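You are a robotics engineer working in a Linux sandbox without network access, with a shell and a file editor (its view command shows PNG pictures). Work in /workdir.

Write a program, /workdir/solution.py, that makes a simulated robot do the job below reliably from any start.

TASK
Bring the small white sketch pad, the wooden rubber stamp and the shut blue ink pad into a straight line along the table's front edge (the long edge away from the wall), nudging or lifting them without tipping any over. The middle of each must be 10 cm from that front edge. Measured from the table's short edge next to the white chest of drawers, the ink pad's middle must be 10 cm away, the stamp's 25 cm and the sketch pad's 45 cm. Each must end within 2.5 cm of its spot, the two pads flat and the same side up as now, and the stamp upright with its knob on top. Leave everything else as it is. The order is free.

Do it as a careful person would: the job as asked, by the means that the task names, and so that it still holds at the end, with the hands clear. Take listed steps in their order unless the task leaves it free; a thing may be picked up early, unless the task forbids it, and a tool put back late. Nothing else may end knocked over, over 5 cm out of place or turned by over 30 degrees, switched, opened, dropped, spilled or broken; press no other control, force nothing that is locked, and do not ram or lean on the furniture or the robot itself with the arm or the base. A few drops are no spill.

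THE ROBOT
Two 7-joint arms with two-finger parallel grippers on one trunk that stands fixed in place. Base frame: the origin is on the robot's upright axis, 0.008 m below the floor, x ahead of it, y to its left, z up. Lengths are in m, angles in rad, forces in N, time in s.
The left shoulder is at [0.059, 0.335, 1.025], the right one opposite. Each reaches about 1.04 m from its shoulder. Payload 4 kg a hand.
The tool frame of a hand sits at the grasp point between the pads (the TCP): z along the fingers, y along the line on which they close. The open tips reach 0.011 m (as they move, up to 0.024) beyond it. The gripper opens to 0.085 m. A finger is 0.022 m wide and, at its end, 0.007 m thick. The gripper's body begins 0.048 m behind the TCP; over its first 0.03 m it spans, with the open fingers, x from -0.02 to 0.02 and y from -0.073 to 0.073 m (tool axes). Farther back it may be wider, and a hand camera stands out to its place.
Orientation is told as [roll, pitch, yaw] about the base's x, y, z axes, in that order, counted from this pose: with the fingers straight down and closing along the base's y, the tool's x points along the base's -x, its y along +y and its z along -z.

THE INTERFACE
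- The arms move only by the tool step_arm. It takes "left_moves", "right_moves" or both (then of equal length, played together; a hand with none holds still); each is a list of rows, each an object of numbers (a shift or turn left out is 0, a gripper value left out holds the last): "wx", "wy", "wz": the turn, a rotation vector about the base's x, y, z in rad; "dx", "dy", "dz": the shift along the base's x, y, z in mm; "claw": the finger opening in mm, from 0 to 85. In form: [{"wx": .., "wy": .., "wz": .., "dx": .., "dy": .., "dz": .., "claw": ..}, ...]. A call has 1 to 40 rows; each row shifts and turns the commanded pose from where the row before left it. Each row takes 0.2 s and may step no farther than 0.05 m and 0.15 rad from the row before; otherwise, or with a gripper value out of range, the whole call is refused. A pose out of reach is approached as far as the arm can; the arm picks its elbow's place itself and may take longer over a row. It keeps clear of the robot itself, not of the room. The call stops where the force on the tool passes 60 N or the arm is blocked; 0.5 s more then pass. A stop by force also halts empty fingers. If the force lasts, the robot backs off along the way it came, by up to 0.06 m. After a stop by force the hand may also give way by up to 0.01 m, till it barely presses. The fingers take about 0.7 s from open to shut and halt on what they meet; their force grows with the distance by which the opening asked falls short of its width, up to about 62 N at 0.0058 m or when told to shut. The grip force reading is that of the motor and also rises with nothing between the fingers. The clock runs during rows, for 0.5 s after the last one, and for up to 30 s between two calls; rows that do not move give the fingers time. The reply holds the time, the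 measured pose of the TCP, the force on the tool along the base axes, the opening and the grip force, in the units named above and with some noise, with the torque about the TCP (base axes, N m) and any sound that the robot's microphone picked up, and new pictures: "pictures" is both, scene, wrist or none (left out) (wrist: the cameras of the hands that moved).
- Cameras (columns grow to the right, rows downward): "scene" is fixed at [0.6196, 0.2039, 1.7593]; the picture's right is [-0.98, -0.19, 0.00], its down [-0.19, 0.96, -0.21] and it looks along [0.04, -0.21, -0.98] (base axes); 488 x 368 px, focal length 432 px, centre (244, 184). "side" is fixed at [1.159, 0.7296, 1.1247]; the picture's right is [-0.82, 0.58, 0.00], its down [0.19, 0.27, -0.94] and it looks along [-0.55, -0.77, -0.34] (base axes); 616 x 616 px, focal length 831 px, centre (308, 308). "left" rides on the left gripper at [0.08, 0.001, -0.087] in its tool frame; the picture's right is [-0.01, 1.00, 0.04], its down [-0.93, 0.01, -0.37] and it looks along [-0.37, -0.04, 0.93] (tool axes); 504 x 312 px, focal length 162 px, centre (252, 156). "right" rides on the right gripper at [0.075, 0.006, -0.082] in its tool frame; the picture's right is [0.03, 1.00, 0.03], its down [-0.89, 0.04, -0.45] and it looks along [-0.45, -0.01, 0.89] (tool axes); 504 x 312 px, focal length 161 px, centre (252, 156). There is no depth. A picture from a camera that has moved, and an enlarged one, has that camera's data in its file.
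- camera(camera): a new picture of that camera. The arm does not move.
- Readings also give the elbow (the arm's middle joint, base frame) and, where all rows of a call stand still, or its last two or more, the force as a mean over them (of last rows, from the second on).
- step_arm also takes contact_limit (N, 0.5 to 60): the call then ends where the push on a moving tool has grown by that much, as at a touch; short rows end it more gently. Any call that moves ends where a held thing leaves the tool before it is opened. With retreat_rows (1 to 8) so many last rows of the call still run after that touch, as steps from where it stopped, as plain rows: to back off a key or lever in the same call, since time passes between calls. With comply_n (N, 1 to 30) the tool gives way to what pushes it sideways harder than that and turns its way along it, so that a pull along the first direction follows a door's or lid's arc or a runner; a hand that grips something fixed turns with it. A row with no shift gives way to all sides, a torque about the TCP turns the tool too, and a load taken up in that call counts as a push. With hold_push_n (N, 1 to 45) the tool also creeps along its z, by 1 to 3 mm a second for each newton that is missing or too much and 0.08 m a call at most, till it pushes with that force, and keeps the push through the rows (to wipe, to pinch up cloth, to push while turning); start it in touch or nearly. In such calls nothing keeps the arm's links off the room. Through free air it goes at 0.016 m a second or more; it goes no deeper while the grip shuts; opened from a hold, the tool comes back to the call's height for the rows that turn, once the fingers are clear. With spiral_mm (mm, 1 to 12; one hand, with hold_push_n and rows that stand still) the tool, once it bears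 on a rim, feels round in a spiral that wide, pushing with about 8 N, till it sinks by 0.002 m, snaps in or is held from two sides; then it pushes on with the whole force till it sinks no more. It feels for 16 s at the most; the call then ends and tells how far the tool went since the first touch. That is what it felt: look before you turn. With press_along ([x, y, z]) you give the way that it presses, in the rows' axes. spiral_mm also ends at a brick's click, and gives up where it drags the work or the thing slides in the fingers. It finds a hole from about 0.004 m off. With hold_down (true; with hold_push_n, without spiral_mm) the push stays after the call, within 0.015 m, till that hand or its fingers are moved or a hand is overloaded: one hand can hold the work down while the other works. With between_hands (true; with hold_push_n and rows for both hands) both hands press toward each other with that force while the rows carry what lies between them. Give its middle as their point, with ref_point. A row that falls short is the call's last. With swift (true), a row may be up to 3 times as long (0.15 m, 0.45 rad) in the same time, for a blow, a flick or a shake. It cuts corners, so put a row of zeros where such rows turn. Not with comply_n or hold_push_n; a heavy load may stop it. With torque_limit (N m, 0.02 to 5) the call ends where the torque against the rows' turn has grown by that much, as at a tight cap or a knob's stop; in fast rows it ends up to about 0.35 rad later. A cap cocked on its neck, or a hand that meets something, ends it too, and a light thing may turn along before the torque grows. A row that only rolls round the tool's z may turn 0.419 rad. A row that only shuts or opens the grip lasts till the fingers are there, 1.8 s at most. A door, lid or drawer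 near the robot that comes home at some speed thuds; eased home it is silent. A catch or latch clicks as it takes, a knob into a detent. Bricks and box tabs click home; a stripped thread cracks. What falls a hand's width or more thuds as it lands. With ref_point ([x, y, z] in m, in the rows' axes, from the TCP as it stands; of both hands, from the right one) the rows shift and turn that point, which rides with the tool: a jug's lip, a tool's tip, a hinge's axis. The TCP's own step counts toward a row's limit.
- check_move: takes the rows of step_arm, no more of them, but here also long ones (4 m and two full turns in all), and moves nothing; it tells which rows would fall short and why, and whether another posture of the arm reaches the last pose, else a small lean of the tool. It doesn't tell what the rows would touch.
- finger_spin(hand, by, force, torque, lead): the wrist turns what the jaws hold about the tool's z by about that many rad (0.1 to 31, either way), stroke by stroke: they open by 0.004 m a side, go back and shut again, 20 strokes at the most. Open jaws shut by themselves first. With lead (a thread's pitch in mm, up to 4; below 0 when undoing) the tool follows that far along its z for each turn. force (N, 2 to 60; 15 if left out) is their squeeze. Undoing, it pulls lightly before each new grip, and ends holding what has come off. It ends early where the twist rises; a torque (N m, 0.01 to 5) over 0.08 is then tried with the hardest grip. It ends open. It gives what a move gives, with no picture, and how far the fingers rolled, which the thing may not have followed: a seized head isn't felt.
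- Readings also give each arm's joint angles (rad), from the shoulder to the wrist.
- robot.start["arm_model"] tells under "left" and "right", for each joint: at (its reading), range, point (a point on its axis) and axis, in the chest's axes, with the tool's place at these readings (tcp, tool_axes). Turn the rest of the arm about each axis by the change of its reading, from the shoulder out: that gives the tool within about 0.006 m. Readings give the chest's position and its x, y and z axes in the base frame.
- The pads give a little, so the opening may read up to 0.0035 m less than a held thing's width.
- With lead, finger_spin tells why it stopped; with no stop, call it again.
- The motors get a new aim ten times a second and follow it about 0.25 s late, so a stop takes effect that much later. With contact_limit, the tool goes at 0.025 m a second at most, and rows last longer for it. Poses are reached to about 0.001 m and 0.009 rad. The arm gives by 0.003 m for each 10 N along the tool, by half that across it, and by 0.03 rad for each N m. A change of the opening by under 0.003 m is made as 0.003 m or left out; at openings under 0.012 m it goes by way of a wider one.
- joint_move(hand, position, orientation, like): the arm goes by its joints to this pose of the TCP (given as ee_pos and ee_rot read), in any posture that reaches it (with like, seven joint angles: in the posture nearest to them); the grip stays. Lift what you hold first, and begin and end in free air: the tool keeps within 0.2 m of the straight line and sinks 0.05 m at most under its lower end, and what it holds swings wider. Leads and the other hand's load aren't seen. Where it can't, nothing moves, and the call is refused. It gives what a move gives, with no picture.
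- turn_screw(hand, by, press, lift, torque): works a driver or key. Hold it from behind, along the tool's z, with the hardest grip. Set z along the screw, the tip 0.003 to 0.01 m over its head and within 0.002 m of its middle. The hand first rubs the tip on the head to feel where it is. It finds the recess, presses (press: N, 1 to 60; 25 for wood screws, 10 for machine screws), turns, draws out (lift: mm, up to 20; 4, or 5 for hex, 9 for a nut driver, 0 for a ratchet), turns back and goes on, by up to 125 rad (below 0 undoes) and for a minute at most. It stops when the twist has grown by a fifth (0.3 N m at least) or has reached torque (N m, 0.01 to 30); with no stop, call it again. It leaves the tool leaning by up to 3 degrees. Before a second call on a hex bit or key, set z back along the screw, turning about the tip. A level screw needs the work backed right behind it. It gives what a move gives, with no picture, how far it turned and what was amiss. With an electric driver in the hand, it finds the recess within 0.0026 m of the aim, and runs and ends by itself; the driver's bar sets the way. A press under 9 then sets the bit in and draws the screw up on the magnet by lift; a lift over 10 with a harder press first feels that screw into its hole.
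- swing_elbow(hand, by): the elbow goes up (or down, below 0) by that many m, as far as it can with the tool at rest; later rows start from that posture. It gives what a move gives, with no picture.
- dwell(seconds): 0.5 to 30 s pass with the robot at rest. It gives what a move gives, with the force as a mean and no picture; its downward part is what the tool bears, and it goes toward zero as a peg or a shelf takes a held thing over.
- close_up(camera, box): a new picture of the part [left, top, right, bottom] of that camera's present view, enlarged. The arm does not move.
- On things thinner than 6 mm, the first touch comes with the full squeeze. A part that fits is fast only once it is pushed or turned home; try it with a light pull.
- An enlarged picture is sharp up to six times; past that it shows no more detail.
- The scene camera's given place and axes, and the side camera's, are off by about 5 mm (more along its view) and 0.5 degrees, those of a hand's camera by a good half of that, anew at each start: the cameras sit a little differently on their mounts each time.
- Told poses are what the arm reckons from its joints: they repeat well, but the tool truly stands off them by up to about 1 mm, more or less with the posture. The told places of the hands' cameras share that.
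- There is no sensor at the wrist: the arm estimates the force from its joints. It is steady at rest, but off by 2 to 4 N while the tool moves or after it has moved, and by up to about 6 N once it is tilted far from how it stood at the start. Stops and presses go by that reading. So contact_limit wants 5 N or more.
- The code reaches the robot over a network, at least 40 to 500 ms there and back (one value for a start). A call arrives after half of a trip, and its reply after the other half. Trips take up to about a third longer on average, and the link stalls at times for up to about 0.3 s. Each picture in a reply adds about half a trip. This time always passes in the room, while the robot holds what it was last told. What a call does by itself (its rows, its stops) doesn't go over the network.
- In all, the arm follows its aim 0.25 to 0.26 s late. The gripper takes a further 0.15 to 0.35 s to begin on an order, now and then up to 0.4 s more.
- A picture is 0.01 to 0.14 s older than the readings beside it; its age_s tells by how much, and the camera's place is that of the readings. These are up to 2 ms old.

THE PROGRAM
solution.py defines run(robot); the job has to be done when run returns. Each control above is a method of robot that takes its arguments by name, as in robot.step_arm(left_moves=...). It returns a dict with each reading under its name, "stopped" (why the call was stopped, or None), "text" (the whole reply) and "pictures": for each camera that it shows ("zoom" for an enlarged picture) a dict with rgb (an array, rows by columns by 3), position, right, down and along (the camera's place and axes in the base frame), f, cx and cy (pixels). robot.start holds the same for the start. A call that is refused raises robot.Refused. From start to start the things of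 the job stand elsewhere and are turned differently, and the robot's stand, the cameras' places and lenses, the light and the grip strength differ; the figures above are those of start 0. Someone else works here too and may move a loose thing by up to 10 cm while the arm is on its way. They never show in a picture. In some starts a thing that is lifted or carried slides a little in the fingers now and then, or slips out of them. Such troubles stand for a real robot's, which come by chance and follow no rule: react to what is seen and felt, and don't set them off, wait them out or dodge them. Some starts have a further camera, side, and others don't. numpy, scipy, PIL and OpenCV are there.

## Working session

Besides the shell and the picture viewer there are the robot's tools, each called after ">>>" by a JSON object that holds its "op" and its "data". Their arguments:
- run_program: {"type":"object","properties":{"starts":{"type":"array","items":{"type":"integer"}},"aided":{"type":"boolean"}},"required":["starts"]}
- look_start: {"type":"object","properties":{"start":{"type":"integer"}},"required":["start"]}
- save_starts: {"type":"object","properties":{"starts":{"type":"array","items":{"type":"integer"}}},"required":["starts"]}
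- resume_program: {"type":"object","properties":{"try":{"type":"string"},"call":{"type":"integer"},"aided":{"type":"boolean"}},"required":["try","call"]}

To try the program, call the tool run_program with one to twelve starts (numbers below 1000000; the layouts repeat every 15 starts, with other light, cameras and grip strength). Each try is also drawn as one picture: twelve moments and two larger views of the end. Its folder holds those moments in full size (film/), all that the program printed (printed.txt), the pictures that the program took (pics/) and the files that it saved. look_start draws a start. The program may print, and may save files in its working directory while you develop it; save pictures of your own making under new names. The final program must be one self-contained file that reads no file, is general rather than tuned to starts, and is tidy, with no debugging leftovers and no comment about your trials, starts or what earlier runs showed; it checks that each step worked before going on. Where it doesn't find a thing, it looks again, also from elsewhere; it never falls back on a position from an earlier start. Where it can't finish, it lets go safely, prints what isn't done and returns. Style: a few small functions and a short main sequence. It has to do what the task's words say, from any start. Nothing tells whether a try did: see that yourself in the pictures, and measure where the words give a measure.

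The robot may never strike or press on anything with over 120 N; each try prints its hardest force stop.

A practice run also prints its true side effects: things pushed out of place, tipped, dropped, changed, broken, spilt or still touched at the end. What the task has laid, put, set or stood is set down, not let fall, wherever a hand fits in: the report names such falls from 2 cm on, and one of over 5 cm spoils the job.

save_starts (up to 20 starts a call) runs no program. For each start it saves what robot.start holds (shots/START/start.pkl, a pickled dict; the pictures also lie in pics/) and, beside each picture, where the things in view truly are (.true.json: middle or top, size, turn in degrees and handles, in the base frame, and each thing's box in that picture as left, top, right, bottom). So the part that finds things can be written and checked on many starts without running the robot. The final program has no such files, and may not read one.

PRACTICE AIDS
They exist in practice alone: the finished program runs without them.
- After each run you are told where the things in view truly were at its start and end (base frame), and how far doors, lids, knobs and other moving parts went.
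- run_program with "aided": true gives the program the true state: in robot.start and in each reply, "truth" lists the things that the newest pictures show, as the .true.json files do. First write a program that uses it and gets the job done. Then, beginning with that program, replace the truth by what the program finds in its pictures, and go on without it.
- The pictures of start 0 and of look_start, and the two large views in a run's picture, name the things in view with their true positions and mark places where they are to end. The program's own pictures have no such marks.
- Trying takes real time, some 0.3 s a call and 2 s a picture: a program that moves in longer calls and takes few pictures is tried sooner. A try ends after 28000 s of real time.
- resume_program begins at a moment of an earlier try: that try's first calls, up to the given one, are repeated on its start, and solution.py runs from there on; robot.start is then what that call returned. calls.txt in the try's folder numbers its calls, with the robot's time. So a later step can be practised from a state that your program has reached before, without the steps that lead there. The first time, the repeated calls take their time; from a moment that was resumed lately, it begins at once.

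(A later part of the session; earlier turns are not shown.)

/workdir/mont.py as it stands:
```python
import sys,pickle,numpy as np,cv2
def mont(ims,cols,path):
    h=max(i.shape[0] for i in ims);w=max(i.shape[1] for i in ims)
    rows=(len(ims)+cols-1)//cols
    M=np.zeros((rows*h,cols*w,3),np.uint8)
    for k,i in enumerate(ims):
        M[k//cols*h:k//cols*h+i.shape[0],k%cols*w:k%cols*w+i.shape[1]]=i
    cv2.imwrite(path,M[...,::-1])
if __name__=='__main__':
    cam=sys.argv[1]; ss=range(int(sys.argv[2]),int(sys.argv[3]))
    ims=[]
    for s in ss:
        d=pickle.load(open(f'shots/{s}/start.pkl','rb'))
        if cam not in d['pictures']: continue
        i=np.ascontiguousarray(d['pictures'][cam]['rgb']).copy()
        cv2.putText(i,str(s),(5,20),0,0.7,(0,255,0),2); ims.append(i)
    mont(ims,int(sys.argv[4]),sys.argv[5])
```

```bash
cd /workdir; cat > tr.py <<'E'
import json,glob,pickle,numpy as np
def truth(s):
    T={}
    for f in glob.glob(f'shots/{s}/pics/*.true.json'):
        for t in json.load(open(f))['things']: T[t['name']]=t
    return T
def frame(T):
    if 'table front strip' not in T: return None
    t=T['table front strip']; a=np.radians(t['yaw']); u=-np.array([np.cos(a),np.sin(a)]); v=np.array([u[1],-u[0]])
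    c=np.array(t['top'][:2])-u*t['size'][0]/2-v*t['size'][1]/2
    return c,u,v
if __name__=='__main__':
  for s in range(20):
    T=truth(s); d=pickle.load(open(f'shots/{s}/start.pkl','rb'))
    F=frame(T); t=T.get('table front strip')
    print(s,'side' in d['pictures'],*( [F[0].round(3),t['yaw']] if F else []),T['ink pad']['foot_top_z'][0],'L',np.round(d['left_ee_pos'],2),'R',np.round(d['right_ee_pos'],2), 'f',d['pictures']['left']['f'],d['pictures']['right']['f'], 'lid',T['ink pad lid']['centre'][2])
    out=''
    for n in ['ink pad','rubber stamp','sketch pad']:
        o=T[n]; out+=f"  {o['centre'][:2]}"
        if F:
            c,u,v=F;p=np.array(o['centre'][:2])-c; out+=f" uv {p@u:.2f} {p@v:.2f}"
        out+=f" {[int(x*1000) for x in o['size']]} {o['yaw']:.0f} |"
    print(out)
E
python3 tr.py
```

```text
0 True [ 0.449 -0.084] -133.0 0.771 L [0.5  0.2  0.97] R [ 0.5  -0.21  1.03] f 161.6 160.6 lid 0.786
  [0.655, -0.205] uv 0.05 0.23 [121, 75, 13] -103 |  [0.788, -0.074] uv 0.24 0.24 [63, 32, 79] -163 |  [0.936, 0.199] uv 0.54 0.16 [107, 151, 9] -108 |
1 True [ 0.394 -0.053] -133.0 0.75 L [0.52 0.16 1.04] R [ 0.48 -0.25  1.01] f 188.9 155.4 lid 0.764
  [0.559, -0.16] uv 0.03 0.19 [115, 69, 13] -103 |  [0.688, -0.014] uv 0.23 0.19 [62, 32, 78] -163 |  [0.806, 0.15] uv 0.43 0.16 [105, 148, 9] -108 |
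2 True [ 0.378 -0.049] -137.0 0.772 L [0.51 0.19 0.98] R [ 0.57 -0.25  0.97] f 187.1 154.0 lid 0.786
  [0.572, -0.176] uv 0.06 0.22 [113, 73, 13] -107 |  [0.683, -0.1] uv 0.19 0.24 [63, 32, 79] -167 |  [0.794, 0.092] uv 0.40 0.18 [107, 150, 9] -112 |
3 True 0.753 L [0.5  0.22 1.04] R [ 0.49 -0.23  1.04] f 160.3 182.2 lid 0.768
  [0.626, -0.167] [109, 74, 13] -107 |  [0.761, -0.044] [63, 32, 79] -167 |  [0.919, 0.134] [107, 150, 9] -112 |
4 True 0.747 L [0.52 0.17 1.01] R [ 0.52 -0.16  1.04] f 171.1 173.4 lid 0.761
  [0.531, -0.156] [109, 69, 13] -103 |  [0.635, -0.039] [62, 32, 78] -163 |  [0.72, 0.131] [105, 148, 9] -108 |
5 True [ 0.377 -0.039] -132.0 0.762 L [0.43 0.17 1.06] R [ 0.49 -0.23  1.  ] f 158.3 168.6 lid 0.777
  [0.547, -0.156] uv 0.03 0.20 [121, 78, 13] -102 |  [0.714, 0.012] uv 0.26 0.22 [63, 32, 79] -162 |  [0.77, 0.156] uv 0.41 0.16 [107, 150, 9] -107 |
6 True [0.413 0.001] -128.0 0.766 L [0.5  0.37 0.99] R [ 0.52 -0.15  1.01] f 182.0 187.8 lid 0.78
  [0.647, -0.054] uv 0.10 0.22 [114, 76, 13] -98 |  [0.747, 0.048] uv 0.24 0.23 [63, 32, 79] -158 |  [0.885, 0.316] uv 0.54 0.18 [107, 151, 9] -103 |
7 True [ 0.441 -0.078] -130.0 0.751 L [0.51 0.31 0.99] R [ 0.5  -0.22  0.99] f 175.1 185.1 lid 0.765
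  [0.7, -0.115] uv 0.14 0.22 [103, 77, 12] -100 |  [0.786, 0.005] uv 0.29 0.21 [62, 32, 78] -160 |  [0.883, 0.184] uv 0.48 0.17 [105, 148, 9] -105 |
8 True [ 0.393 -0.098] -140.0 0.745 L [0.55 0.17 0.95] R [ 0.49 -0.24  1.  ] f 165.4 162.9 lid 0.76
  [0.6, -0.194] uv 0.10 0.21 [114, 78, 14] -110 |  [0.719, -0.07] uv 0.27 0.19 [62, 32, 78] -170 |  [0.825, 0.05] uv 0.43 0.16 [105, 148, 9] -115 |
9 True [ 0.427 -0.044] -128.0 0.753 L [0.48 0.26 1.  ] R [ 0.45 -0.11  1.05] f 174.5 184.8 lid 0.767
  [0.683, -0.071] uv 0.14 0.22 [104, 72, 13] -98 |  [0.762, 0.024] uv 0.26 0.22 [62, 32, 78] -158 |  [0.885, 0.277] uv 0.54 0.16 [105, 148, 9] -103 |
10 True [ 0.365 -0.047] -133.0 0.738 L [0.54 0.31 0.97] R [ 0.53 -0.13  0.98] f 161.5 158.4 lid 0.752
  [0.607, -0.096] uv 0.13 0.21 [107, 73, 13] -103 |  [0.679, 0.006] uv 0.25 0.19 [61, 31, 77] -163 |  [0.864, 0.254] uv 0.56 0.16 [103, 146, 9] -108 |
11 True [ 0.411 -0.082] -134.0 0.768 L [0.44 0.14 1.05] R [ 0.49 -0.23  0.98] f 174.9 172.0 lid 0.784
  [0.634, -0.158] uv 0.10 0.21 [118, 68, 14] -104 |  [0.715, -0.045] uv 0.24 0.19 [63, 32, 79] -164 |  [0.788, 0.07] uv 0.37 0.17 [107, 151, 9] -109 |
12 True 0.742 L [0.5  0.21 0.98] R [ 0.49 -0.23  1.  ] f 186.5 178.9 lid 0.756
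  [0.621, -0.2] [105, 73, 13] -104 |  [0.747, -0.091] [62, 32, 78] -164 |  [0.799, 0.068] [105, 148, 9] -109 |
13 True [ 0.416 -0.056] -133.0 0.758 L [0.48 0.26 1.02] R [ 0.52 -0.16  0.95] f 156.9 178.6 lid 0.773
  [0.653, -0.122] uv 0.11 0.22 [113, 68, 13] -103 |  [0.728, -0.035] uv 0.23 0.21 [62, 32, 78] -163 |  [0.83, 0.097] uv 0.39 0.20 [105, 148, 9] -108 |
14 True [ 0.421 -0.079] -140.0 0.74 L [0.59 0.22 0.94] R [ 0.55 -0.3   0.93] f 156.5 170.2 lid 0.754
  [0.62, -0.191] uv 0.08 0.21 [113, 69, 13] -110 |  [0.831, -0.031] uv 0.35 0.23 [61, 31, 77] -170 |  [0.948, 0.146] uv 0.55 0.17 [103, 146, 9] -115 |
15 True [ 0.449 -0.084] -133.0 0.771 L [0.43 0.16 1.07] R [ 0.44 -0.15  1.07] f 163.1 182.6 lid 0.786
  [0.655, -0.205] uv 0.05 0.23 [121, 75, 13] -103 |  [0.788, -0.074] uv 0.24 0.24 [63, 32, 79] -163 |  [0.936, 0.199] uv 0.54 0.16 [107, 151, 9] -108 |
16 True [ 0.394 -0.053] -133.0 0.75 L [0.51 0.18 0.98] R [ 0.48 -0.26  1.02] f 186.2 181.5 lid 0.764
  [0.559, -0.16] uv 0.03 0.19 [115, 69, 13] -103 |  [0.688, -0.014] uv 0.23 0.19 [62, 32, 78] -163 |  [0.806, 0.15] uv 0.43 0.16 [105, 148, 9] -108 |
17 True [ 0.378 -0.049] -137.0 0.772 L [0.49 0.24 1.02] R [ 0.57 -0.27  0.98] f 167.4 159.8 lid 0.786
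  [0.572, -0.176] uv 0.06 0.22 [113, 73, 13] -107 |  [0.683, -0.1] uv 0.19 0.24 [63, 32, 79] -167 |  [0.794, 0.092] uv 0.40 0.18 [107, 150, 9] -112 |
18 True [ 0.433 -0.092] -137.0 0.753 L [0.49 0.23 1.01] R [ 0.5  -0.21  1.03] f 152.5 188.3 lid 0.768
  [0.626, -0.167] uv 0.09 0.19 [109, 74, 13] -107 |  [0.761, -0.044] uv 0.27 0.19 [63, 32, 79] -167 |  [0.919, 0.134] uv 0.51 0.17 [107, 150, 9] -112 |
19 True [ 0.36  -0.038] -133.0 0.747 L [0.51 0.18 0.96] R [ 0.5  -0.2   1.03] f 153.9 187.3 lid 0.761
  [0.531, -0.156] uv 0.03 0.21 [109, 69, 13] -103 |  [0.635, -0.039] uv 0.19 0.20 [62, 32, 78] -163 |  [0.72, 0.131] uv 0.37 0.15 [105, 148, 9] -108 |
```

```bash
cd /workdir; python3 -c "
import pickle,cv2,numpy as np
from mont import mont
def g(s,c,b,k):
    i=pickle.load(open(f'shots/{s}/start.pkl','rb'))['pictures'][c]['rgb']
    i=(255*(i/255.)**0.6).astype(np.uint8)
    return cv2.resize(i[b[1]:b[3],b[0]:b[2]],None,fx=k,fy=k,interpolation=cv2.INTER_CUBIC)
mont([g(3,'side',(400,100,530,240),3.5),g(1,'side',(170,320,280,430),4.4)],2,'m1.png')
for s in range(20):
    d=pickle.load(open(f'shots/{s}/start.pkl','rb'))
    o=''
    for h in ['left','right']:
        A=np.array(d['arm_model'][h]['tool_axes']);p=d['pictures'][h]
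        o+=f\"{(A@(p['position']-d[h+'_ee_pos'])).round(3)} {(A@p['along']).round(2)} {np.round(d[h+'_joint angles'],1)}\"
    if s<8: print(o)
"; pip list 2>/dev/null | head -30
```

```text
[ 0.081  0.001 -0.086] [-0.38 -0.04  0.93] [-0.2  0.5 -0.7  1.5  0.4  1.2  2.5][ 0.076  0.006 -0.082] [-0.45 -0.01  0.89] [-0.4  0.6 -1.1  1.4  0.5  1.4  2.4]
[ 0.08  -0.004 -0.083] [-0.43  0.04  0.9 ] [-0.1  0.5 -0.7  1.3  0.3  1.4  2.5][ 0.085 -0.003 -0.083] [-0.45 -0.06  0.89] [-0.6  0.6 -1.3  1.5  0.6  1.4  2.4]
[ 0.077 -0.    -0.083] [-0.38 -0.01  0.93] [-0.2  0.6 -0.9  1.5  0.5  1.3  2.4][ 0.076  0.006 -0.079] [-0.47  0.06  0.88] [-0.3  0.7 -1.   1.3  0.6  1.4  2.5]
[ 0.077 -0.004 -0.084] [-0.36 -0.01  0.93] [-0.5  0.7 -1.3  1.4  0.6  1.5  2.3][ 0.086 -0.004 -0.086] [-0.46 -0.02  0.89] [-0.4  0.5 -1.   1.4  0.4  1.4  2.5]
[ 0.081  0.005 -0.084] [-0.37  0.06  0.93] [-0.1  0.5 -0.7  1.4  0.3  1.3  2.5][ 0.079 -0.003 -0.085] [-0.48  0.04  0.88] [-0.1  0.5 -0.7  1.3  0.4  1.4  2.5]
[ 0.084  0.001 -0.081] [-0.39 -0.06  0.92] [-0.2  0.3 -0.9  1.5  0.2  1.4  2.5][ 0.082 -0.003 -0.084] [-0.46 -0.    0.89] [-0.4  0.5 -0.9  1.5  0.4  1.3  2.5]
[ 0.077 -0.001 -0.082] [-0.39 -0.01  0.92] [ 0.7  0.6  1.2  1.6 -0.6  1.4 -2.5][ 0.076 -0.004 -0.082] [-0.38 -0.07  0.92] [-0.   0.6 -0.7  1.3  0.3  1.4  2.5]
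[ 0.083  0.006 -0.082] [-0.36  0.03  0.93] [-0.5  0.5 -0.8  1.5  0.4  1.3  2.7][ 0.083  0.001 -0.086] [-0.45 -0.06  0.89] [-0.3  0.5 -0.8  1.5  0.4  1.3  2.6]
```

View /workdir/m1.png

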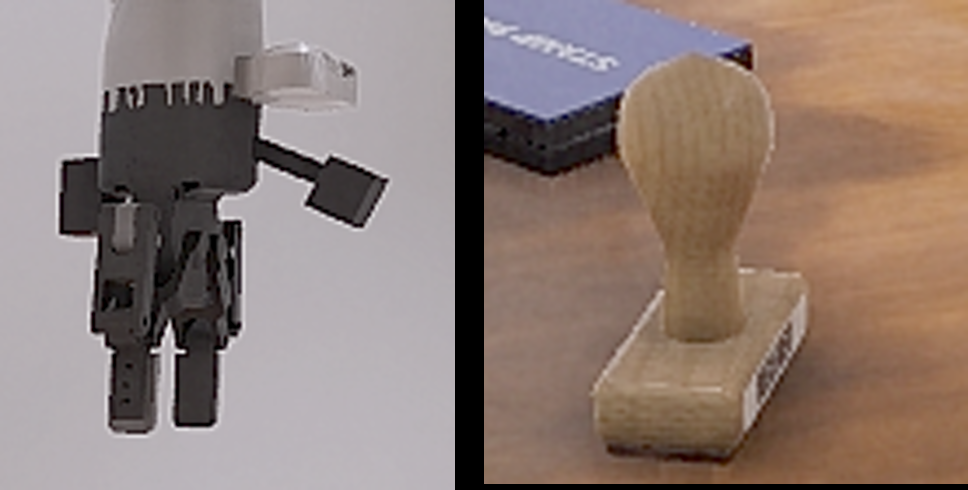

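```bash
cd /workdir; mkdir -p dev; cat > dev/aided1.py <<'E'
import numpy as np, pickle
from scipy.spatial.transform import Rotation as Rot
DOWN=np.diag([-1.,1.,-1.])
LOG=[]
def axes(heading,lean):
    return Rot.from_euler('yz',[np.pi-lean,heading]).as_matrix()@np.diag([-1.,-1.,1.])
class Arm:
    def __init__(s,robot,side):
        s.robot,s.side,s.last=robot,side,robot.start
        m=robot.start['arm_model'][side]; P=np.array(m['point'])
        s.m=m
        s.shoulder=P[1]+robot.start['chest position']
        s.hand=np.linalg.norm(m['tcp']-P[5]); s.span=np.linalg.norm(P[3]-P[1])+np.linalg.norm(P[5]-P[3])
        s.cam=s.R.T@(robot.start['pictures'][side]['position']-s.p)
    @property
    def p(s): return np.array(s.last[s.side+'_ee_pos'])
    @property
    def R(s): return Rot.from_euler('xyz',s.last[s.side+'_ee_rot']).as_matrix()@DOWN
    def shift(s,d=(0,0,0),w=(0,0,0),claw=None,step=0.04,rest=0,**k):
        d=np.array(d,float);w=np.array(w,float)
        n=max(1,int(np.ceil(max(np.linalg.norm(d)/step,np.linalg.norm(w)/0.14))))
        row=dict(zip(['dx','dy','dz','wx','wy','wz'],map(float,np.r_[d*1000,w]/n)))
        if claw is not None: row['claw']=claw
        s.last=s.robot.step_arm(**{s.side+'_moves':[row]*n+[{'dx':0}]*rest},**k)
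        r=s.last;h=s.side
        print(f"t={r['time']:.1f}",h,np.round(d,3),'->',r[h+'_ee_pos'],'F',r[h+'_force'],'w',r[h+'_gripper_width'],r[h+'_finger_force'],'q',np.round(r[h+'_joint angles'],1),r['stopped'])
        return r
    def move(s,p,R,**k):
        r=s.shift(p-s.p,Rot.from_matrix(R@s.R.T).as_rotvec(),**k)
        e=np.linalg.norm(p-s.p)
        if e>0.003: print('   short by',e)
        return r
    def aim(s,p,off=(0,0,0),least=0.3):
        d=p-s.shoulder;h=np.arctan2(d[1],d[0])
        for lean in np.arange(least,1.2,0.02):
            R=axes(h,lean);t=p-R@off
            if np.linalg.norm(t-R[:,2]*s.hand-s.shoulder)<s.span-0.025:break
        print('lean',round(lean,2))
        return t,R
    def flip(s):
        sg=-np.sign(s.m['at'][6])*np.sign(s.m['axis'][6][2])
        s.shift((0,0,max(0,1.03-s.p[2])),(0,0,sg*np.pi))
        s.home=s.p,s.R
def run(robot):
    T={}
    def note(r,tag):
        for t in r.get('truth',[]): T[t['name']]=t
        LOG.append((tag,{k:v for k,v in r.items() if k!='arm_model'},dict(T)))
        print(tag,[(n[:3],T[n]['centre'],T[n]['yaw'],T[n]['tilt']) for n in('ink pad','rubber stamp','sketch pad')])
    note(robot.start,'start')
    L,Rr=Arm(robot,'left'),Arm(robot,'right')
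    L.flip();Rr.flip()
    note(robot.camera(camera='left'),'flip')
    t=T['table front strip']; a=np.radians(t['yaw']); u=-np.array([np.cos(a),np.sin(a),0]); v=np.array([u[1],-u[0],0])
    c=np.array(t['top'])-u*t['size'][0]/2-v*t['size'][1]/2; Z=np.array([0,0,1.])
    try:
        for uv in [(0.05,0.05),(0.22,0.22)]:
            note(Rr.move(*Rr.aim(c+u*uv[0]+v*uv[1]+Z*0.33,Rr.cam),pictures='wrist',rest=1),'survey')
        TIP=np.array([-0.011,0,0.024])
        for name,arm,gu,h in [('ink pad',Rr,0.10,0.017),('rubber stamp',Rr,0.25,0.062),('sketch pad',L,0.45,0.009)]:
            if arm is L: Rr.move(*Rr.home)
            goal=c+u*gu+v*0.1
            at=lambda:np.r_[T[name]['centre'][:2],c[2]]
            note(arm.move(*arm.aim(at()+Z*0.27,arm.cam),pictures='wrist',claw=85,rest=1),'hover '+name)
            r=robot.close_up(camera=arm.side,box=[126,78,378,234]);note(r,'zoom '+name)
            print({k:(x if k!='rgb' else x.shape) for k,x in r['pictures']['zoom'].items()})
            if name!='rubber stamp':
                p,R=arm.aim(at()+Z*h,TIP)
                note(arm.move(p+Z*0.07,R,claw=0,pictures='wrist'),'low '+name)
                a0=at();p,R=arm.aim(a0+Z*h,TIP)
                arm.move(p+Z*0.012,R)
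                r=arm.shift(-Z*0.025,step=0.002,contact_limit=5);print(r['text'])
                note(arm.shift(rest=2,pictures='wrist'),'press '+name)
                r=arm.shift(goal-a0,step=0.012,pictures='both');note(r,'slid '+name)
                arm.shift(Z*0.09)
            else:
                p,R=arm.aim(at()+Z*h,np.array([0,0,0.005]))
                note(arm.move(p+Z*0.06,R,pictures='wrist'),'low '+name)
                a0=at();p,R=arm.aim(a0+Z*h,np.array([0,0,0.005]))
                note(arm.move(p,R,step=0.02,pictures='wrist'),'at '+name)
                arm.shift(claw=40);arm.shift(claw=22,rest=2)
                note(arm.shift(Z*0.008,pictures='wrist'),'held '+name)
                arm.shift(goal-a0,step=0.015)
                note(arm.shift(-Z*0.012,step=0.002,contact_limit=5,pictures='wrist'),'set '+name)
                arm.shift(claw=40);arm.shift(claw=85)
                arm.shift(Z*0.07)
            note(arm.move(*arm.aim(goal+Z*0.27,arm.cam),pictures='wrist',claw=85,rest=1),'after '+name)
            print('ERR',name,(at()-goal).round(3))
        L.move(*L.home)
    finally:
        pickle.dump(LOG,open('log.pkl','wb'))
E
cp dev/aided1.py solution.py; python3 -c "
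from solution import *
print(axes(0,0.3).round(2), axes(0.5,0).round(2))"
```

```text
[[ 0.96  0.    0.3 ]
 [ 0.   -1.    0.  ]
 [ 0.3   0.   -0.96]] [[ 0.88  0.48  0.  ]
 [ 0.48 -0.88  0.  ]
 [ 0.    0.   -1.  ]]
```

>>> {"op": "run_program", "data": {"starts": [0], "aided": true}}

```text
start 0: the program ran to its end; ended at 67 s after 38 calls; force stops 0; side effects: none; picture: runs/002_start0/film.png
truly, at the start (base frame, m): sketch pad middle [0.936, 0.199, 0.775], turned -108.0 degrees; table front strip top [1.038, 0.369, 0.771], turned -133.0 degrees; rubber stamp middle [0.788, -0.074, 0.81], turned -163.0 degrees; ink pad middle [0.655, -0.205, 0.778], turned -103.0 degrees; ink pad lid middle [0.655, -0.205, 0.786], turned to -0.0 degrees (shut 0.0, open 178.0)
truly, at the end (base frame, m): sketch pad middle [0.911, 0.194, 0.775], turned -108.0 degrees; table front strip top [1.038, 0.369, 0.771], turned -133.0 degrees; rubber stamp middle [0.694, 0.031, 0.81], turned -163.0 degrees; ink pad middle [0.655, -0.202, 0.778], turned -103.0 degrees; ink pad lid middle [0.655, -0.202, 0.786], turned to -0.0 degrees (shut 0.0, open 178.0)
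truly, parts that move: ink pad lid turns from 0 (shut) to 178 (open) degrees: -0 at the start, -0 to -0 on the way, -0 at the end; notebook cover turns from 0 (shut) to 182 (open) degrees: 181.6 at the start, 181.6 to 181.6 on the way, 181.6 at the end
     0.    -0.058] -> [0.9316, 0.1995, 0.8191] F [-0.8, 1.2, -0.7] w 0.0 36.2 q [ 0.1  1.3 -0.   0.6  0.   0.7 -0. ] None
t=57.7 left [-0.    -0.    -0.025] -> [0.9317, 0.1994, 0.8058] F [-0.4, 0.6, 1.8] w 0.0 51.9 q [ 0.1  1.3 -0.   0.6  0.   0.7 -0. ] stopped in row 10 (left hand): the force on the tool changed by as much as was asked; the commanded pose now lies on the row's line, as far along as the tool got
time: 57.7
left_ee_pos: [0.9317, 0.1994, 0.8058]
left_ee_rot: [0.0, 0.6, 2.986]
left_force: [-0.4, 0.6, 1.8]
left_ft_torque: [0.02, -0.03, 0.09]
left_gripper_width: 0.0
left_finger_force: 51.9
left_joint angles: [0.134, 1.285, -0.042, 0.555, 0.042, 0.702, -0.002]
left_elbow: [0.4608, 0.2812, 1.144]
right_ee_pos: [0.5024, -0.2086, 1.0313]
right_ee_rot: [-0.002, -0.01, -3.136]
right_force: [1.3, -0.9, 2.8]
right_ft_torque: [0.06, 0.08, -0.2]
right_gripper_width: 0.0851
right_finger_force: 0.1
right_joint angles: [0.134, 0.391, -0.192, 1.424, 0.07, 1.344, -0.323]
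right_elbow: [0.219, -0.314, 1.4139]
left joints allow a turn about the tool's z of: [3.316, -3.316]
chest position: [0.0, 0.0001, 1.0248]
chest axes: [[1.0, 0.0, 0.0], [0.0, 1.0, 0.0], [0.0, 0.0, 1.0]]
stopped in row 10 (left hand): the force on the tool changed by as much as was asked; the commanded pose now lies on the row's line, as far along as the tool got
t=58.9 left [0. 0. 0.] -> [0.9319, 0.1992, 0.8058] F [-0.3, 0.6, 1.2] w 0.0 36.5 q [ 0.1  1.3 -0.   0.6  0.   0.7 -0. ] None
press sketch pad [('ink', [0.655, -0.202, 0.778], -103.0, 0), ('rub', [0.694, 0.031, 0.81], -163.0, 0), ('ske', [0.937, 0.199, 0.775], -108.0, 0)]
t=61.5 left [-0.107 -0.022  0.   ] -> [0.824, 0.1783, 0.806] F [2.1, -0.5, -1.1] w 0.0 36.2 q [ 0.2  1.   0.   1.2  0.1  0.3 -0.1] None
slid sketch pad [('ink', [0.655, -0.202, 0.778], -103.0, 0), ('rub', [0.694, 0.031, 0.81], -163.0, 0), ('ske', [0.911, 0.194, 0.775], -108.0, 0)]
t=63.0 left [0.   0.   0.09] -> [0.8246, 0.178, 0.8956] F [0.6, 0.2, 0.4] w 0.0 36.3 q [ 0.2  0.9  0.   1.2  0.1  0.5 -0.1] None
lean 0.3
t=64.5 left [-0.046  0.011  0.039] -> [0.7782, 0.1884, 0.9336] F [0.8, -0.2, 2.2] w 0.0851 0.1 q [ 0.2  0.9 -0.   0.8  0.   1.1 -0. ] None
after sketch pad [('ink', [0.655, -0.202, 0.778], -103.0, 0), ('rub', [0.694, 0.031, 0.81], -163.0, 0), ('ske', [0.911, 0.194, 0.775], -108.0, 0)]
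ERR sketch pad [0.082 0.017 0.   ]
t=66.9 left [-0.274  0.014  0.097] -> [0.5034, 0.2021, 1.0319] F [2.6, -1.6, 0.4] w 0.0851 0.0 q [ 0.3  0.4 -0.   1.4  0.   1.3 -0.3] None
```

```bash
cd /workdir; ls runs/002_start0 runs/002_start0/pics | head -60 | tr '\n' ' '; grep -v -E '^(left|right|chest|time|stopped)' runs/002_start0/printed.txt | cut -c1-175 | head -62
```

```text
runs/002_start0: calls.txt film film.png log.pkl pics printed.txt solution.py  runs/002_start0/pics: 000_left.json 000_left.png 000_right.json 000_right.png 000_scene.json 000_scene.png 000_side.json 000_side.png 005_left.json 005_left.png 006_right.json 006_right.png 007_right.json 007_right.png 008_right.json 008_right.png 010_zoom.json 010_zoom.png 011_right.json 011_right.png 015_right.json 015_right.png 016_right.json 016_right.png 016_scene.json 016_scene.png 018_right.json 018_right.png 019_right.json 019_right.png 020_zoom.json 020_zoom.png 021_right.json 021_right.png 023_right.json 023_right.png 026_right.json 026_right.png 029_right.json 029_right.png 034_right.json 034_right.png 037_left.json 037_left.png 038_zoom.json 038_zoom.png 039_left.json 039_left.png 043_left.json 043_left.png start [('ink', [0.655, -0.205, 0.778], -103.0, 0), ('rub', [0.788, -0.074, 0.81], -163.0, 0), ('ske', [0.936, 0.199, 0.775], -108.0, 0)]
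t=5.2 left [0.    0.    0.055] -> [0.504, 0.2022, 1.0306] F [-0.4, -1.6, 0.0] w 0.0851 0.0 q [ 0.3  0.4 -0.   1.4  0.   1.3 -0.3] None
t=10.4 right [0.    0.    0.004] -> [0.5022, -0.2086, 1.0305] F [0.9, -1.5, 1.8] w 0.0851 0.1 q [ 0.1  0.4 -0.3  1.4  0.1  1.3 -0.4] None
flip [('ink', [0.655, -0.205, 0.778], -103.0, 0), ('rub', [0.788, -0.074, 0.81], -163.0, 0), ('ske', [0.936, 0.199, 0.775], -108.0, 0)]
lean 0.3
t=12.3 right [-0.028  0.109 -0.03 ] -> [0.4745, -0.0995, 1.0006] F [3.3, -1.8, 0.3] w 0.0851 0.0 q [ 0.2  0.3 -0.4  1.8  0.2  0.8 -0.2] None
survey [('ink', [0.655, -0.205, 0.778], -103.0, 0), ('rub', [0.788, -0.074, 0.81], -163.0, 0), ('ske', [0.936, 0.199, 0.775], -108.0, 0)]
lean 0.3
t=14.4 right [ 0.238  0.015 -0.   ] -> [0.7121, -0.0832, 0.9993] F [1.6, -0.9, 1.0] w 0.0851 0.1 q [ 0.2  0.8 -0.3  0.9  0.3  1.2 -0.1] None
survey [('ink', [0.655, -0.205, 0.778], -103.0, 0), ('rub', [0.788, -0.074, 0.81], -163.0, 0), ('ske', [0.936, 0.199, 0.775], -108.0, 0)]
lean 0.3
t=16.4 right [-0.106 -0.126 -0.059] -> [0.6069, -0.2102, 0.9411] F [0.8, 2.1, 1.9] w 0.0851 0.1 q [ 0.   0.5 -0.3  1.6  0.2  0.8 -0.2] None
hover ink pad [('ink', [0.655, -0.205, 0.778], -103.0, 0), ('rub', [0.788, -0.074, 0.81], -163.0, 0), ('ske', [0.936, 0.199, 0.775], -108.0, 0)]
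zoom ink pad [('ink', [0.655, -0.205, 0.778], -103.0, 0), ('rub', [0.788, -0.074, 0.81], -163.0, 0), ('ske', [0.936, 0.199, 0.775], -108.0, 0)]
{'position': array([ 0.6553, -0.2055,  1.0415]), 'right': array([ 0.25  , -0.9682, -0.0156]), 'down': array([-0.9546, -0.2492,  0.1631]), 'along': array([-0.1618, -0.0259, -0.
lean 0.3
t=18.1 right [ 0.051  0.006 -0.057] -> [0.6587, -0.2041, 0.8836] F [3.5, -0.8, 1.9] w 0.0 46.2 q [ 0.   0.7 -0.3  1.5  0.3  0.7 -0.2] None
low ink pad [('ink', [0.655, -0.205, 0.778], -103.0, 0), ('rub', [0.788, -0.074, 0.81], -163.0, 0), ('ske', [0.936, 0.199, 0.775], -108.0, 0)]
lean 0.3
t=19.1 right [-0.    -0.    -0.057] -> [0.6588, -0.204, 0.8276] F [3.4, -1.6, 3.1] w 0.0 45.9 q [ 0.1  0.8 -0.2  1.6  0.3  0.6 -0.2] None
t=21.9 right [-0.    -0.    -0.025] -> [0.6586, -0.2034, 0.8137] F [0.7, 1.5, 1.7] w 0.0 52.1 q [ 0.1  0.8 -0.2  1.6  0.3  0.5 -0.3] stopped in row 11 (right hand): the force 
t=23.1 right [0. 0. 0.] -> [0.6579, -0.2046, 0.8137] F [1.3, 0.0, 0.8] w 0.0 49.2 q [ 0.1  0.8 -0.2  1.6  0.3  0.5 -0.3] None
press ink pad [('ink', [0.656, -0.205, 0.778], -103.0, 0), ('rub', [0.788, -0.074, 0.81], -163.0, 0), ('ske', [0.936, 0.199, 0.775], -108.0, 0)]
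t=26.1 right [-0.064  0.126  0.   ] -> [0.5934, -0.0783, 0.8139] F [2.1, -0.5, 1.6] w 0.0 45.6 q [ 0.4  0.7 -0.1  1.6  0.3  0.5 -0.5] None
slid ink pad [('ink', [0.655, -0.202, 0.778], -103.0, 0), ('rub', [0.788, -0.074, 0.81], -163.0, 0), ('ske', [0.936, 0.199, 0.775], -108.0, 0)]
t=27.4 right [0.   0.   0.09] -> [0.5937, -0.0782, 0.9037] F [2.6, 0.8, -0.5] w 0.0 46.0 q [ 0.4  0.6 -0.2  1.5  0.3  0.7 -0.5] None
lean 0.3
t=28.6 right [-0.049 -0.016  0.037] -> [0.5438, -0.0944, 0.9407] F [2.1, -0.5, 1.5] w 0.0788 0.0 q [ 0.2  0.5 -0.3  1.7  0.2  0.7 -0.2] None
after ink pad [('ink', [0.655, -0.202, 0.778], -103.0, 0), ('rub', [0.788, -0.074, 0.81], -163.0, 0), ('ske', [0.936, 0.199, 0.775], -108.0, 0)]
ERR ink pad [ 0.064 -0.123  0.   ]
lean 0.3
t=30.5 right [ 0.197  0.01  -0.   ] -> [0.74, -0.0848, 0.939] F [2.1, -1.0, 0.8] w 0.0851 0.0 q [ 0.2  0.9 -0.2  0.9  0.2  1.1 -0.1] None
hover rubber stamp [('ink', [0.655, -0.202, 0.778], -103.0, 0), ('rub', [0.788, -0.074, 0.81], -163.0, 0), ('ske', [0.936, 0.199, 0.775], -108.0, 0)]
zoom rubber stamp [('ink', [0.655, -0.202, 0.778], -103.0, 0), ('rub', [0.788, -0.074, 0.81], -163.0, 0), ('ske', [0.936, 0.199, 0.775], -108.0, 0)]
{'position': array([ 0.7874, -0.0748,  1.04  ]), 'right': array([ 0.3762, -0.9263, -0.022 ]), 'down': array([-0.9131, -0.3747,  0.1607]), 'along': array([-0.1571, -0.0404, -0.
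lean 0.3
t=31.7 right [ 0.047  0.01  -0.041] -> [0.7871, -0.0743, 0.8987] F [1.8, -1.3, 2.8] w 0.0851 0.0 q [ 0.3  1.1 -0.2  0.6  0.2  1.2 -0.1] None
low rubber stamp [('ink', [0.655, -0.202, 0.778], -103.0, 0), ('rub', [0.788, -0.074, 0.81], -163.0, 0), ('ske', [0.936, 0.199, 0.775], -108.0, 0)]
lean 0.3
t=33.1 right [-0.    -0.    -0.061] -> [0.7866, -0.075, 0.8373] F [2.7, -1.1, 1.2] w 0.0851 0.1 q [ 0.3  1.1 -0.2  0.7  0.2  1.  -0.1] None
at rubber stamp [('ink', [0.655, -0.202, 0.778], -103.0, 0), ('rub', [0.788, -0.074, 0.81], -163.0, 0), ('ske', [0.936, 0.199, 0.775], -108.0, 0)]
t=34.6 right [0. 0. 0.] -> [0.7863, -0.0741, 0.8384] F [2.5, -0.8, 1.9] w 0.0395 0.2 q [ 0.3  1.1 -0.2  0.7  0.2  1.  -0.1] None
t=36.4 right [0. 0. 0.] -> [0.7863, -0.0742, 0.8385] F [2.5, -0.8, 2.2] w 0.0315 50.2 q [ 0.3  1.1 -0.2  0.7  0.2  1.  -0.1] None
t=37.2 right [0.    0.    0.008] -> [0.7865, -0.0743, 0.8444] F [3.2, -1.3, 1.0] w 0.0315 50.3 q [ 0.3  1.1 -0.3  0.7  0.3  1.  -0.1] None
held rubber stamp [('ink', [0.655, -0.202, 0.778], -103.0, 0), ('rub', [0.788, -0.074, 0.817], -163.0, 0), ('ske', [0.936, 0.199, 0.775], -108.0, 0)]
t=39.9 right [-0.095  0.105  0.   ] -> [0.6912, 0.0308, 0.8462] F [2.1, -0.1, 0.2] w 0.0315 49.9 q [ 0.5  1.  -0.2  1.   0.3  0.9 -0.4] None
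t=41.7 right [-0.    -0.    -0.012] -> [0.6922, 0.0312, 0.8381] F [3.1, -1.0, 4.6] w 0.0315 50.2 q [ 0.5  1.  -0.2  1.   0.3  0.9 -0.4] None
set rubber stamp [('ink', [0.655, -0.202, 0.778], -103.0, 0), ('rub', [0.694, 0.032, 0.811], -163.0, 0), ('ske', [0.936, 0.199, 0.775], -108.0, 0)]
t=43.3 right [0. 0. 0.] -> [0.6921, 0.0312, 0.8382] F [4.0, -0.4, -0.2] w 0.0395 0.0 q [ 0.5  1.  -0.2  1.   0.3  0.9 -0.4] None
t=44.9 right [0. 0. 0.] -> [0.6921, 0.0311, 0.8381] F [4.0, -0.5, -0.2] w 0.0851 0.0 q [ 0.5  1.  -0.2  1.   0.3  0.9 -0.4] None
t=45.9 right [0.   0.   0.07] -> [0.6911, 0.0308, 0.904] F [2.1, -0.2, 0.6] w 0.0851 0.0 q [ 0.5  0.9 -0.2  0.9  0.3  1.  -0.3] None
lean 0.3
t=47.1 right [-0.043 -0.019  0.036] -> [0.6483, 0.0117, 0.9397] F [1.5, -0.2, 1.9] w 0.0851 0.1 q [ 0.4  0.8 -0.3  1.1  0.3  1.  -0.2] None
after rubber stamp [('ink', [0.655, -0.202, 0.778], -103.0, 0), ('rub', [0.694, 0.031, 0.81], -163.0, 0), ('ske', [0.936, 0.199, 0.775], -108.0, 0)]
ERR rubber stamp [ 0.001 -0.     0.   ]
t=49.4 right [-0.146 -0.22   0.091] -> [0.5019, -0.2092, 1.0316] F [2.6, -1.2, 2.4] w 0.0851 0.1 q [ 0.1  0.4 -0.2  1.4  0.1  1.3 -0.3] None
lean 0.62
t=52.4 left [ 0.417  0.    -0.107] -> [0.9207, 0.2027, 0.9234] F [0.2, 1.4, -0.7] w 0.0851 0.0 q [ 0.1  1.1 -0.   0.6  0.   0.9 -0. ] None
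hover sketch pad [('ink', [0.655, -0.202, 0.778], -103.0, 0), ('rub', [0.694, 0.031, 0.81], -163.0, 0), ('ske', [0.936, 0.199, 0.775], -108.0, 0)]
zoom sketch pad [('ink', [0.655, -0.202, 0.778], -103.0, 0), ('rub', [0.694, 0.031, 0.81], -163.0, 0), ('ske', [0.936, 0.199, 0.775], -108.0, 0)]
{'position': array([0.9364, 0.199 , 1.0405]), 'right': array([-0.1398, -0.9895, -0.0367]), 'down': array([-0.962 ,  0.1446, -0.2313]), 'along': array([ 0.2342,  0.003 , -0.972
lean 0.6
```

View /workdir/runs/002_start0/film.png

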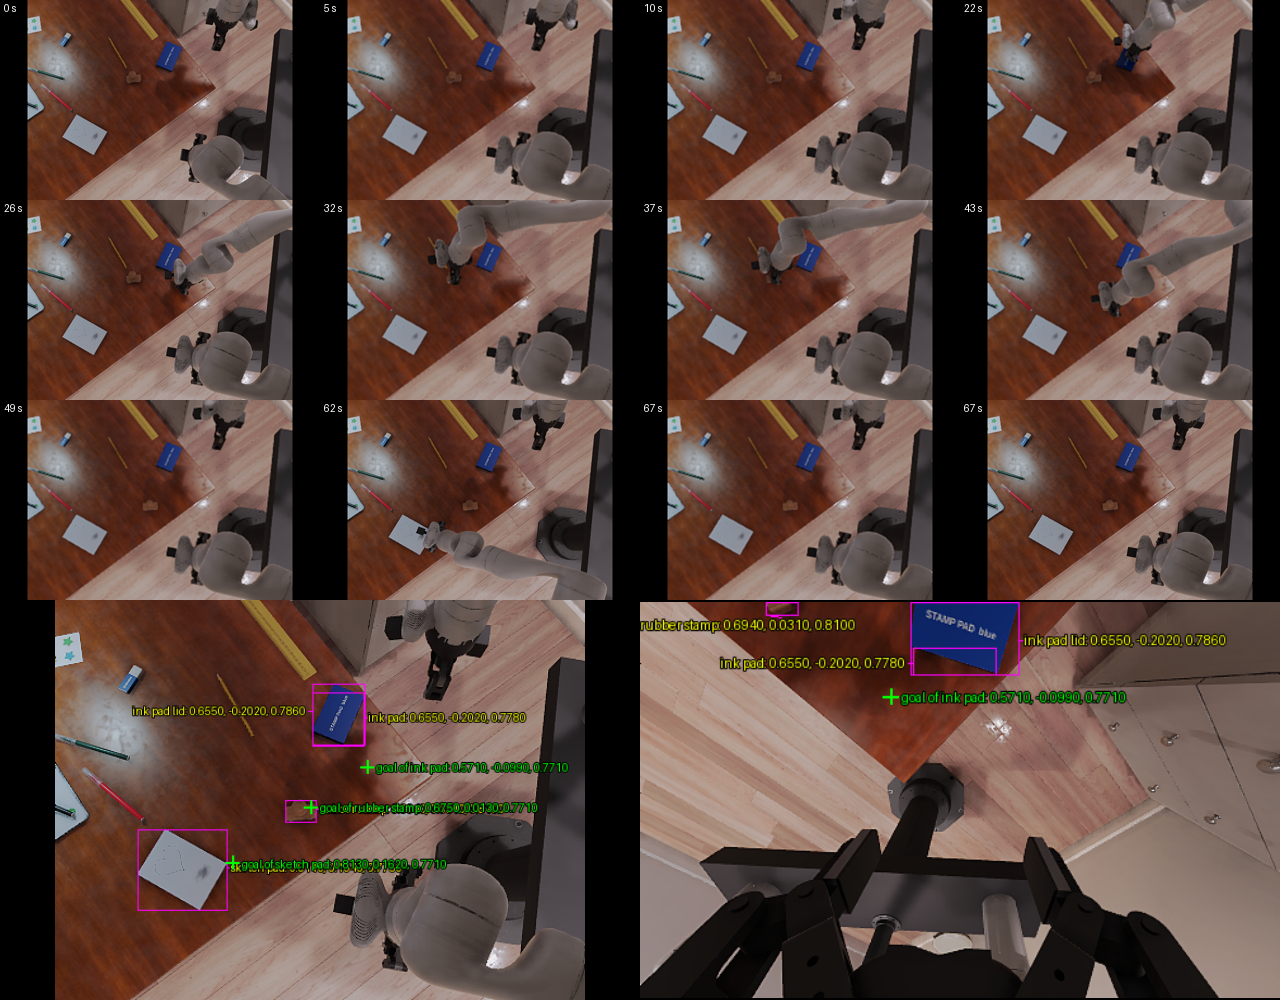

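```bash
cd /workdir; python3 -c "
import cv2
from mont import mont
n='006_right 007_right 008_right 019_right 020_zoom 021_right 023_right 037_left 043_left'.split()
ims=[cv2.imread(f'runs/002_start0/pics/{k}.png')[...,::-1] for k in n]
print([i.shape for i in ims])
mont([cv2.resize(i,(504,312),interpolation=cv2.INTER_AREA) for i in ims],3,'m1.png')"; cat runs/002_start0/pics/020_zoom.json; echo; head -5 runs/002_start0/calls.txt | cut -c1-200
```

```text
[(312, 504, 3), (312, 504, 3), (312, 504, 3), (312, 504, 3), (312, 504, 3), (312, 504, 3), (312, 504, 3), (312, 504, 3), (312, 504, 3)]
{"position": [0.7874, -0.0748, 1.04], "right": [0.3762, -0.9263, -0.022], "down": [-0.9131, -0.3747, 0.1607], "along": [-0.1571, -0.0404, -0.9867], "f": 321.2, "cx": 252.0, "cy": 156.0, "age_s": 0.053}
1 5.2 s step_arm
2 10.4 s step_arm
3 10.5 s camera
4 12.3 s step_arm
5 14.4 s step_arm
```

View /workdir/m1.png

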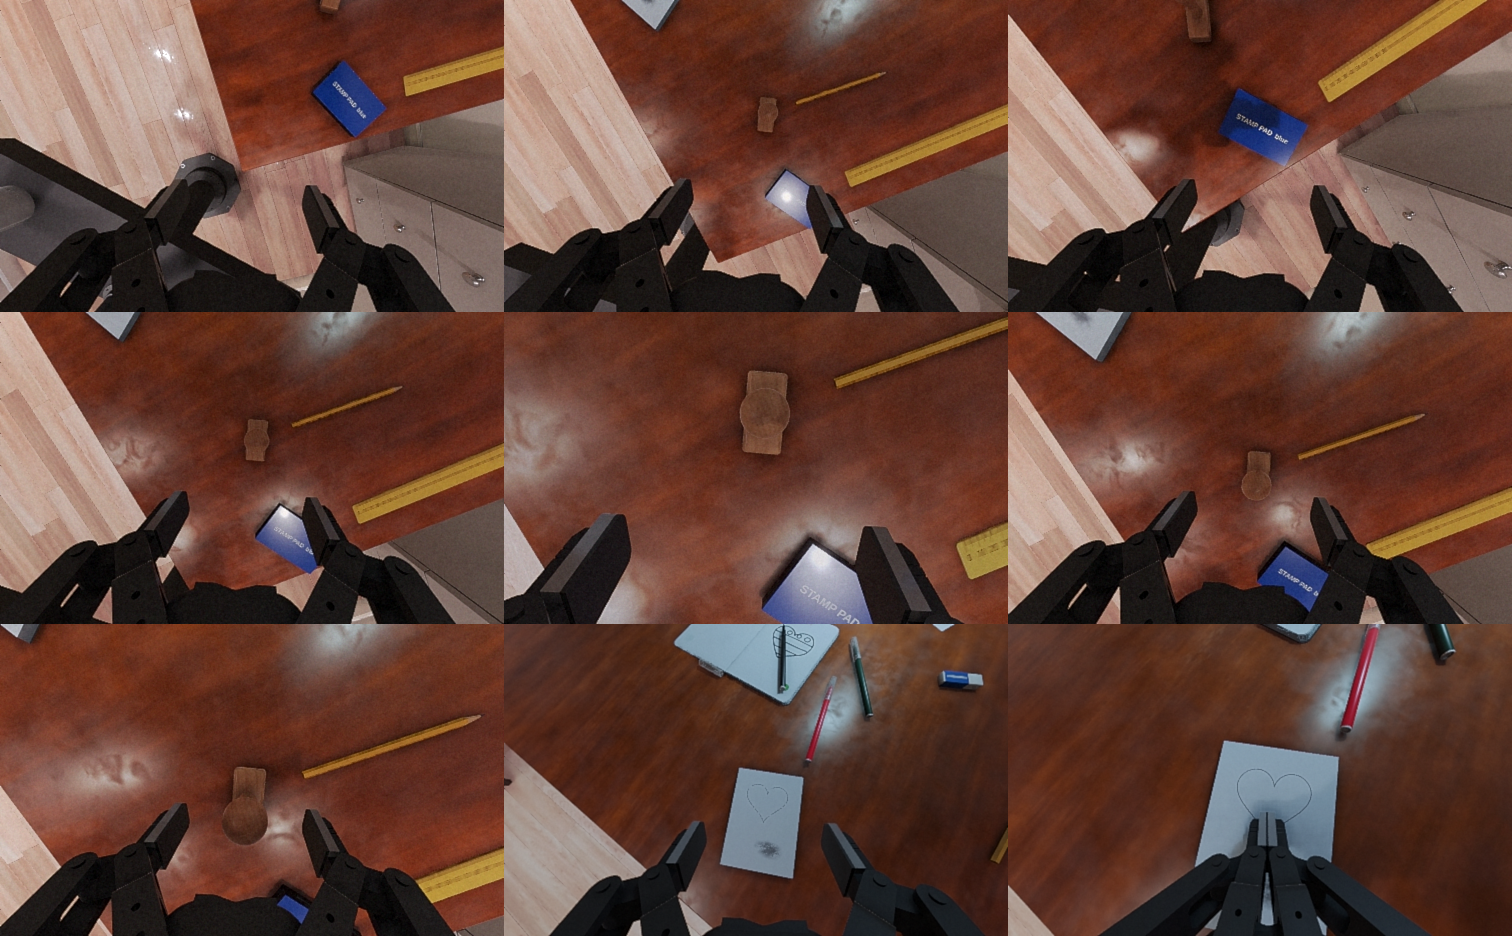

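```bash
cd /workdir; python3 - <<'E'
s=open('dev/aided1.py').read()
s=s.replace("""r=arm.shift(-Z*0.025,step=0.002,contact_limit=5);print(r['text'])
                note(arm.shift(rest=2,pictures='wrist'),'press '+name)
                r=arm.shift(goal-a0,step=0.012,pictures='both');note(r,'slid '+name)""",
"""r=arm.shift(-Z*0.025,step=0.002,contact_limit=5)
                note(arm.shift(-Z*0.002,rest=2,pictures='wrist'),'press '+name)
                r=arm.shift((goal-a0)/2,step=0.010)
                r=arm.shift((goal-a0)/2,step=0.010,pictures='both');note(r,'slid '+name)""")
s=s.replace("""    t=T['table front strip']; a=np.radians(t['yaw']); u=-np.array([np.cos(a),np.sin(a),0]); v=np.array([u[1],-u[0],0])
    c=np.array(t['top'])-u*t['size'][0]/2-v*t['size'][1]/2; Z=np.array([0,0,1.])
""","""    Z=np.array([0,0,1.])
    note(L.move(*L.aim(np.array(T['sketch pad']['centre'])+[-0.08,0,0.33],L.cam,0.45),pictures='wrist',rest=1),'survey')
    note(L.move(*L.home,pictures='scene'),'parked')
    t=T['table front strip']; a=np.radians(t['yaw']); u=-np.array([np.cos(a),np.sin(a),0]); v=np.array([u[1],-u[0],0])
    c=np.array(t['top'])-u*(t['size'][0]/2+0.026)-v*t['size'][1]/2
""")
s=s.replace("L.move(*L.home)\n    finally","note(L.move(*L.home,pictures='scene'),'end')\n    finally")
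s=s.replace("r['stopped'])","(r['stopped'] or '')[:70])")
s=s.replace("        pickle.dump(LOG,open('log.pkl','wb'))","        pickle.dump(LOG,open('log.pkl','wb'));open('out.txt','w').write('\\n'.join(OUT))")
s=s.replace("LOG=[]","LOG=[];OUT=[]\nimport builtins\ndef print(*a):\n    OUT.append(' '.join(map(str,a)))\n    if a[0]=='ERR': builtins.print(*a)")
open('dev/aided2.py','w').write(s)
E
cp dev/aided2.py solution.py
```

```text
(no output)
```

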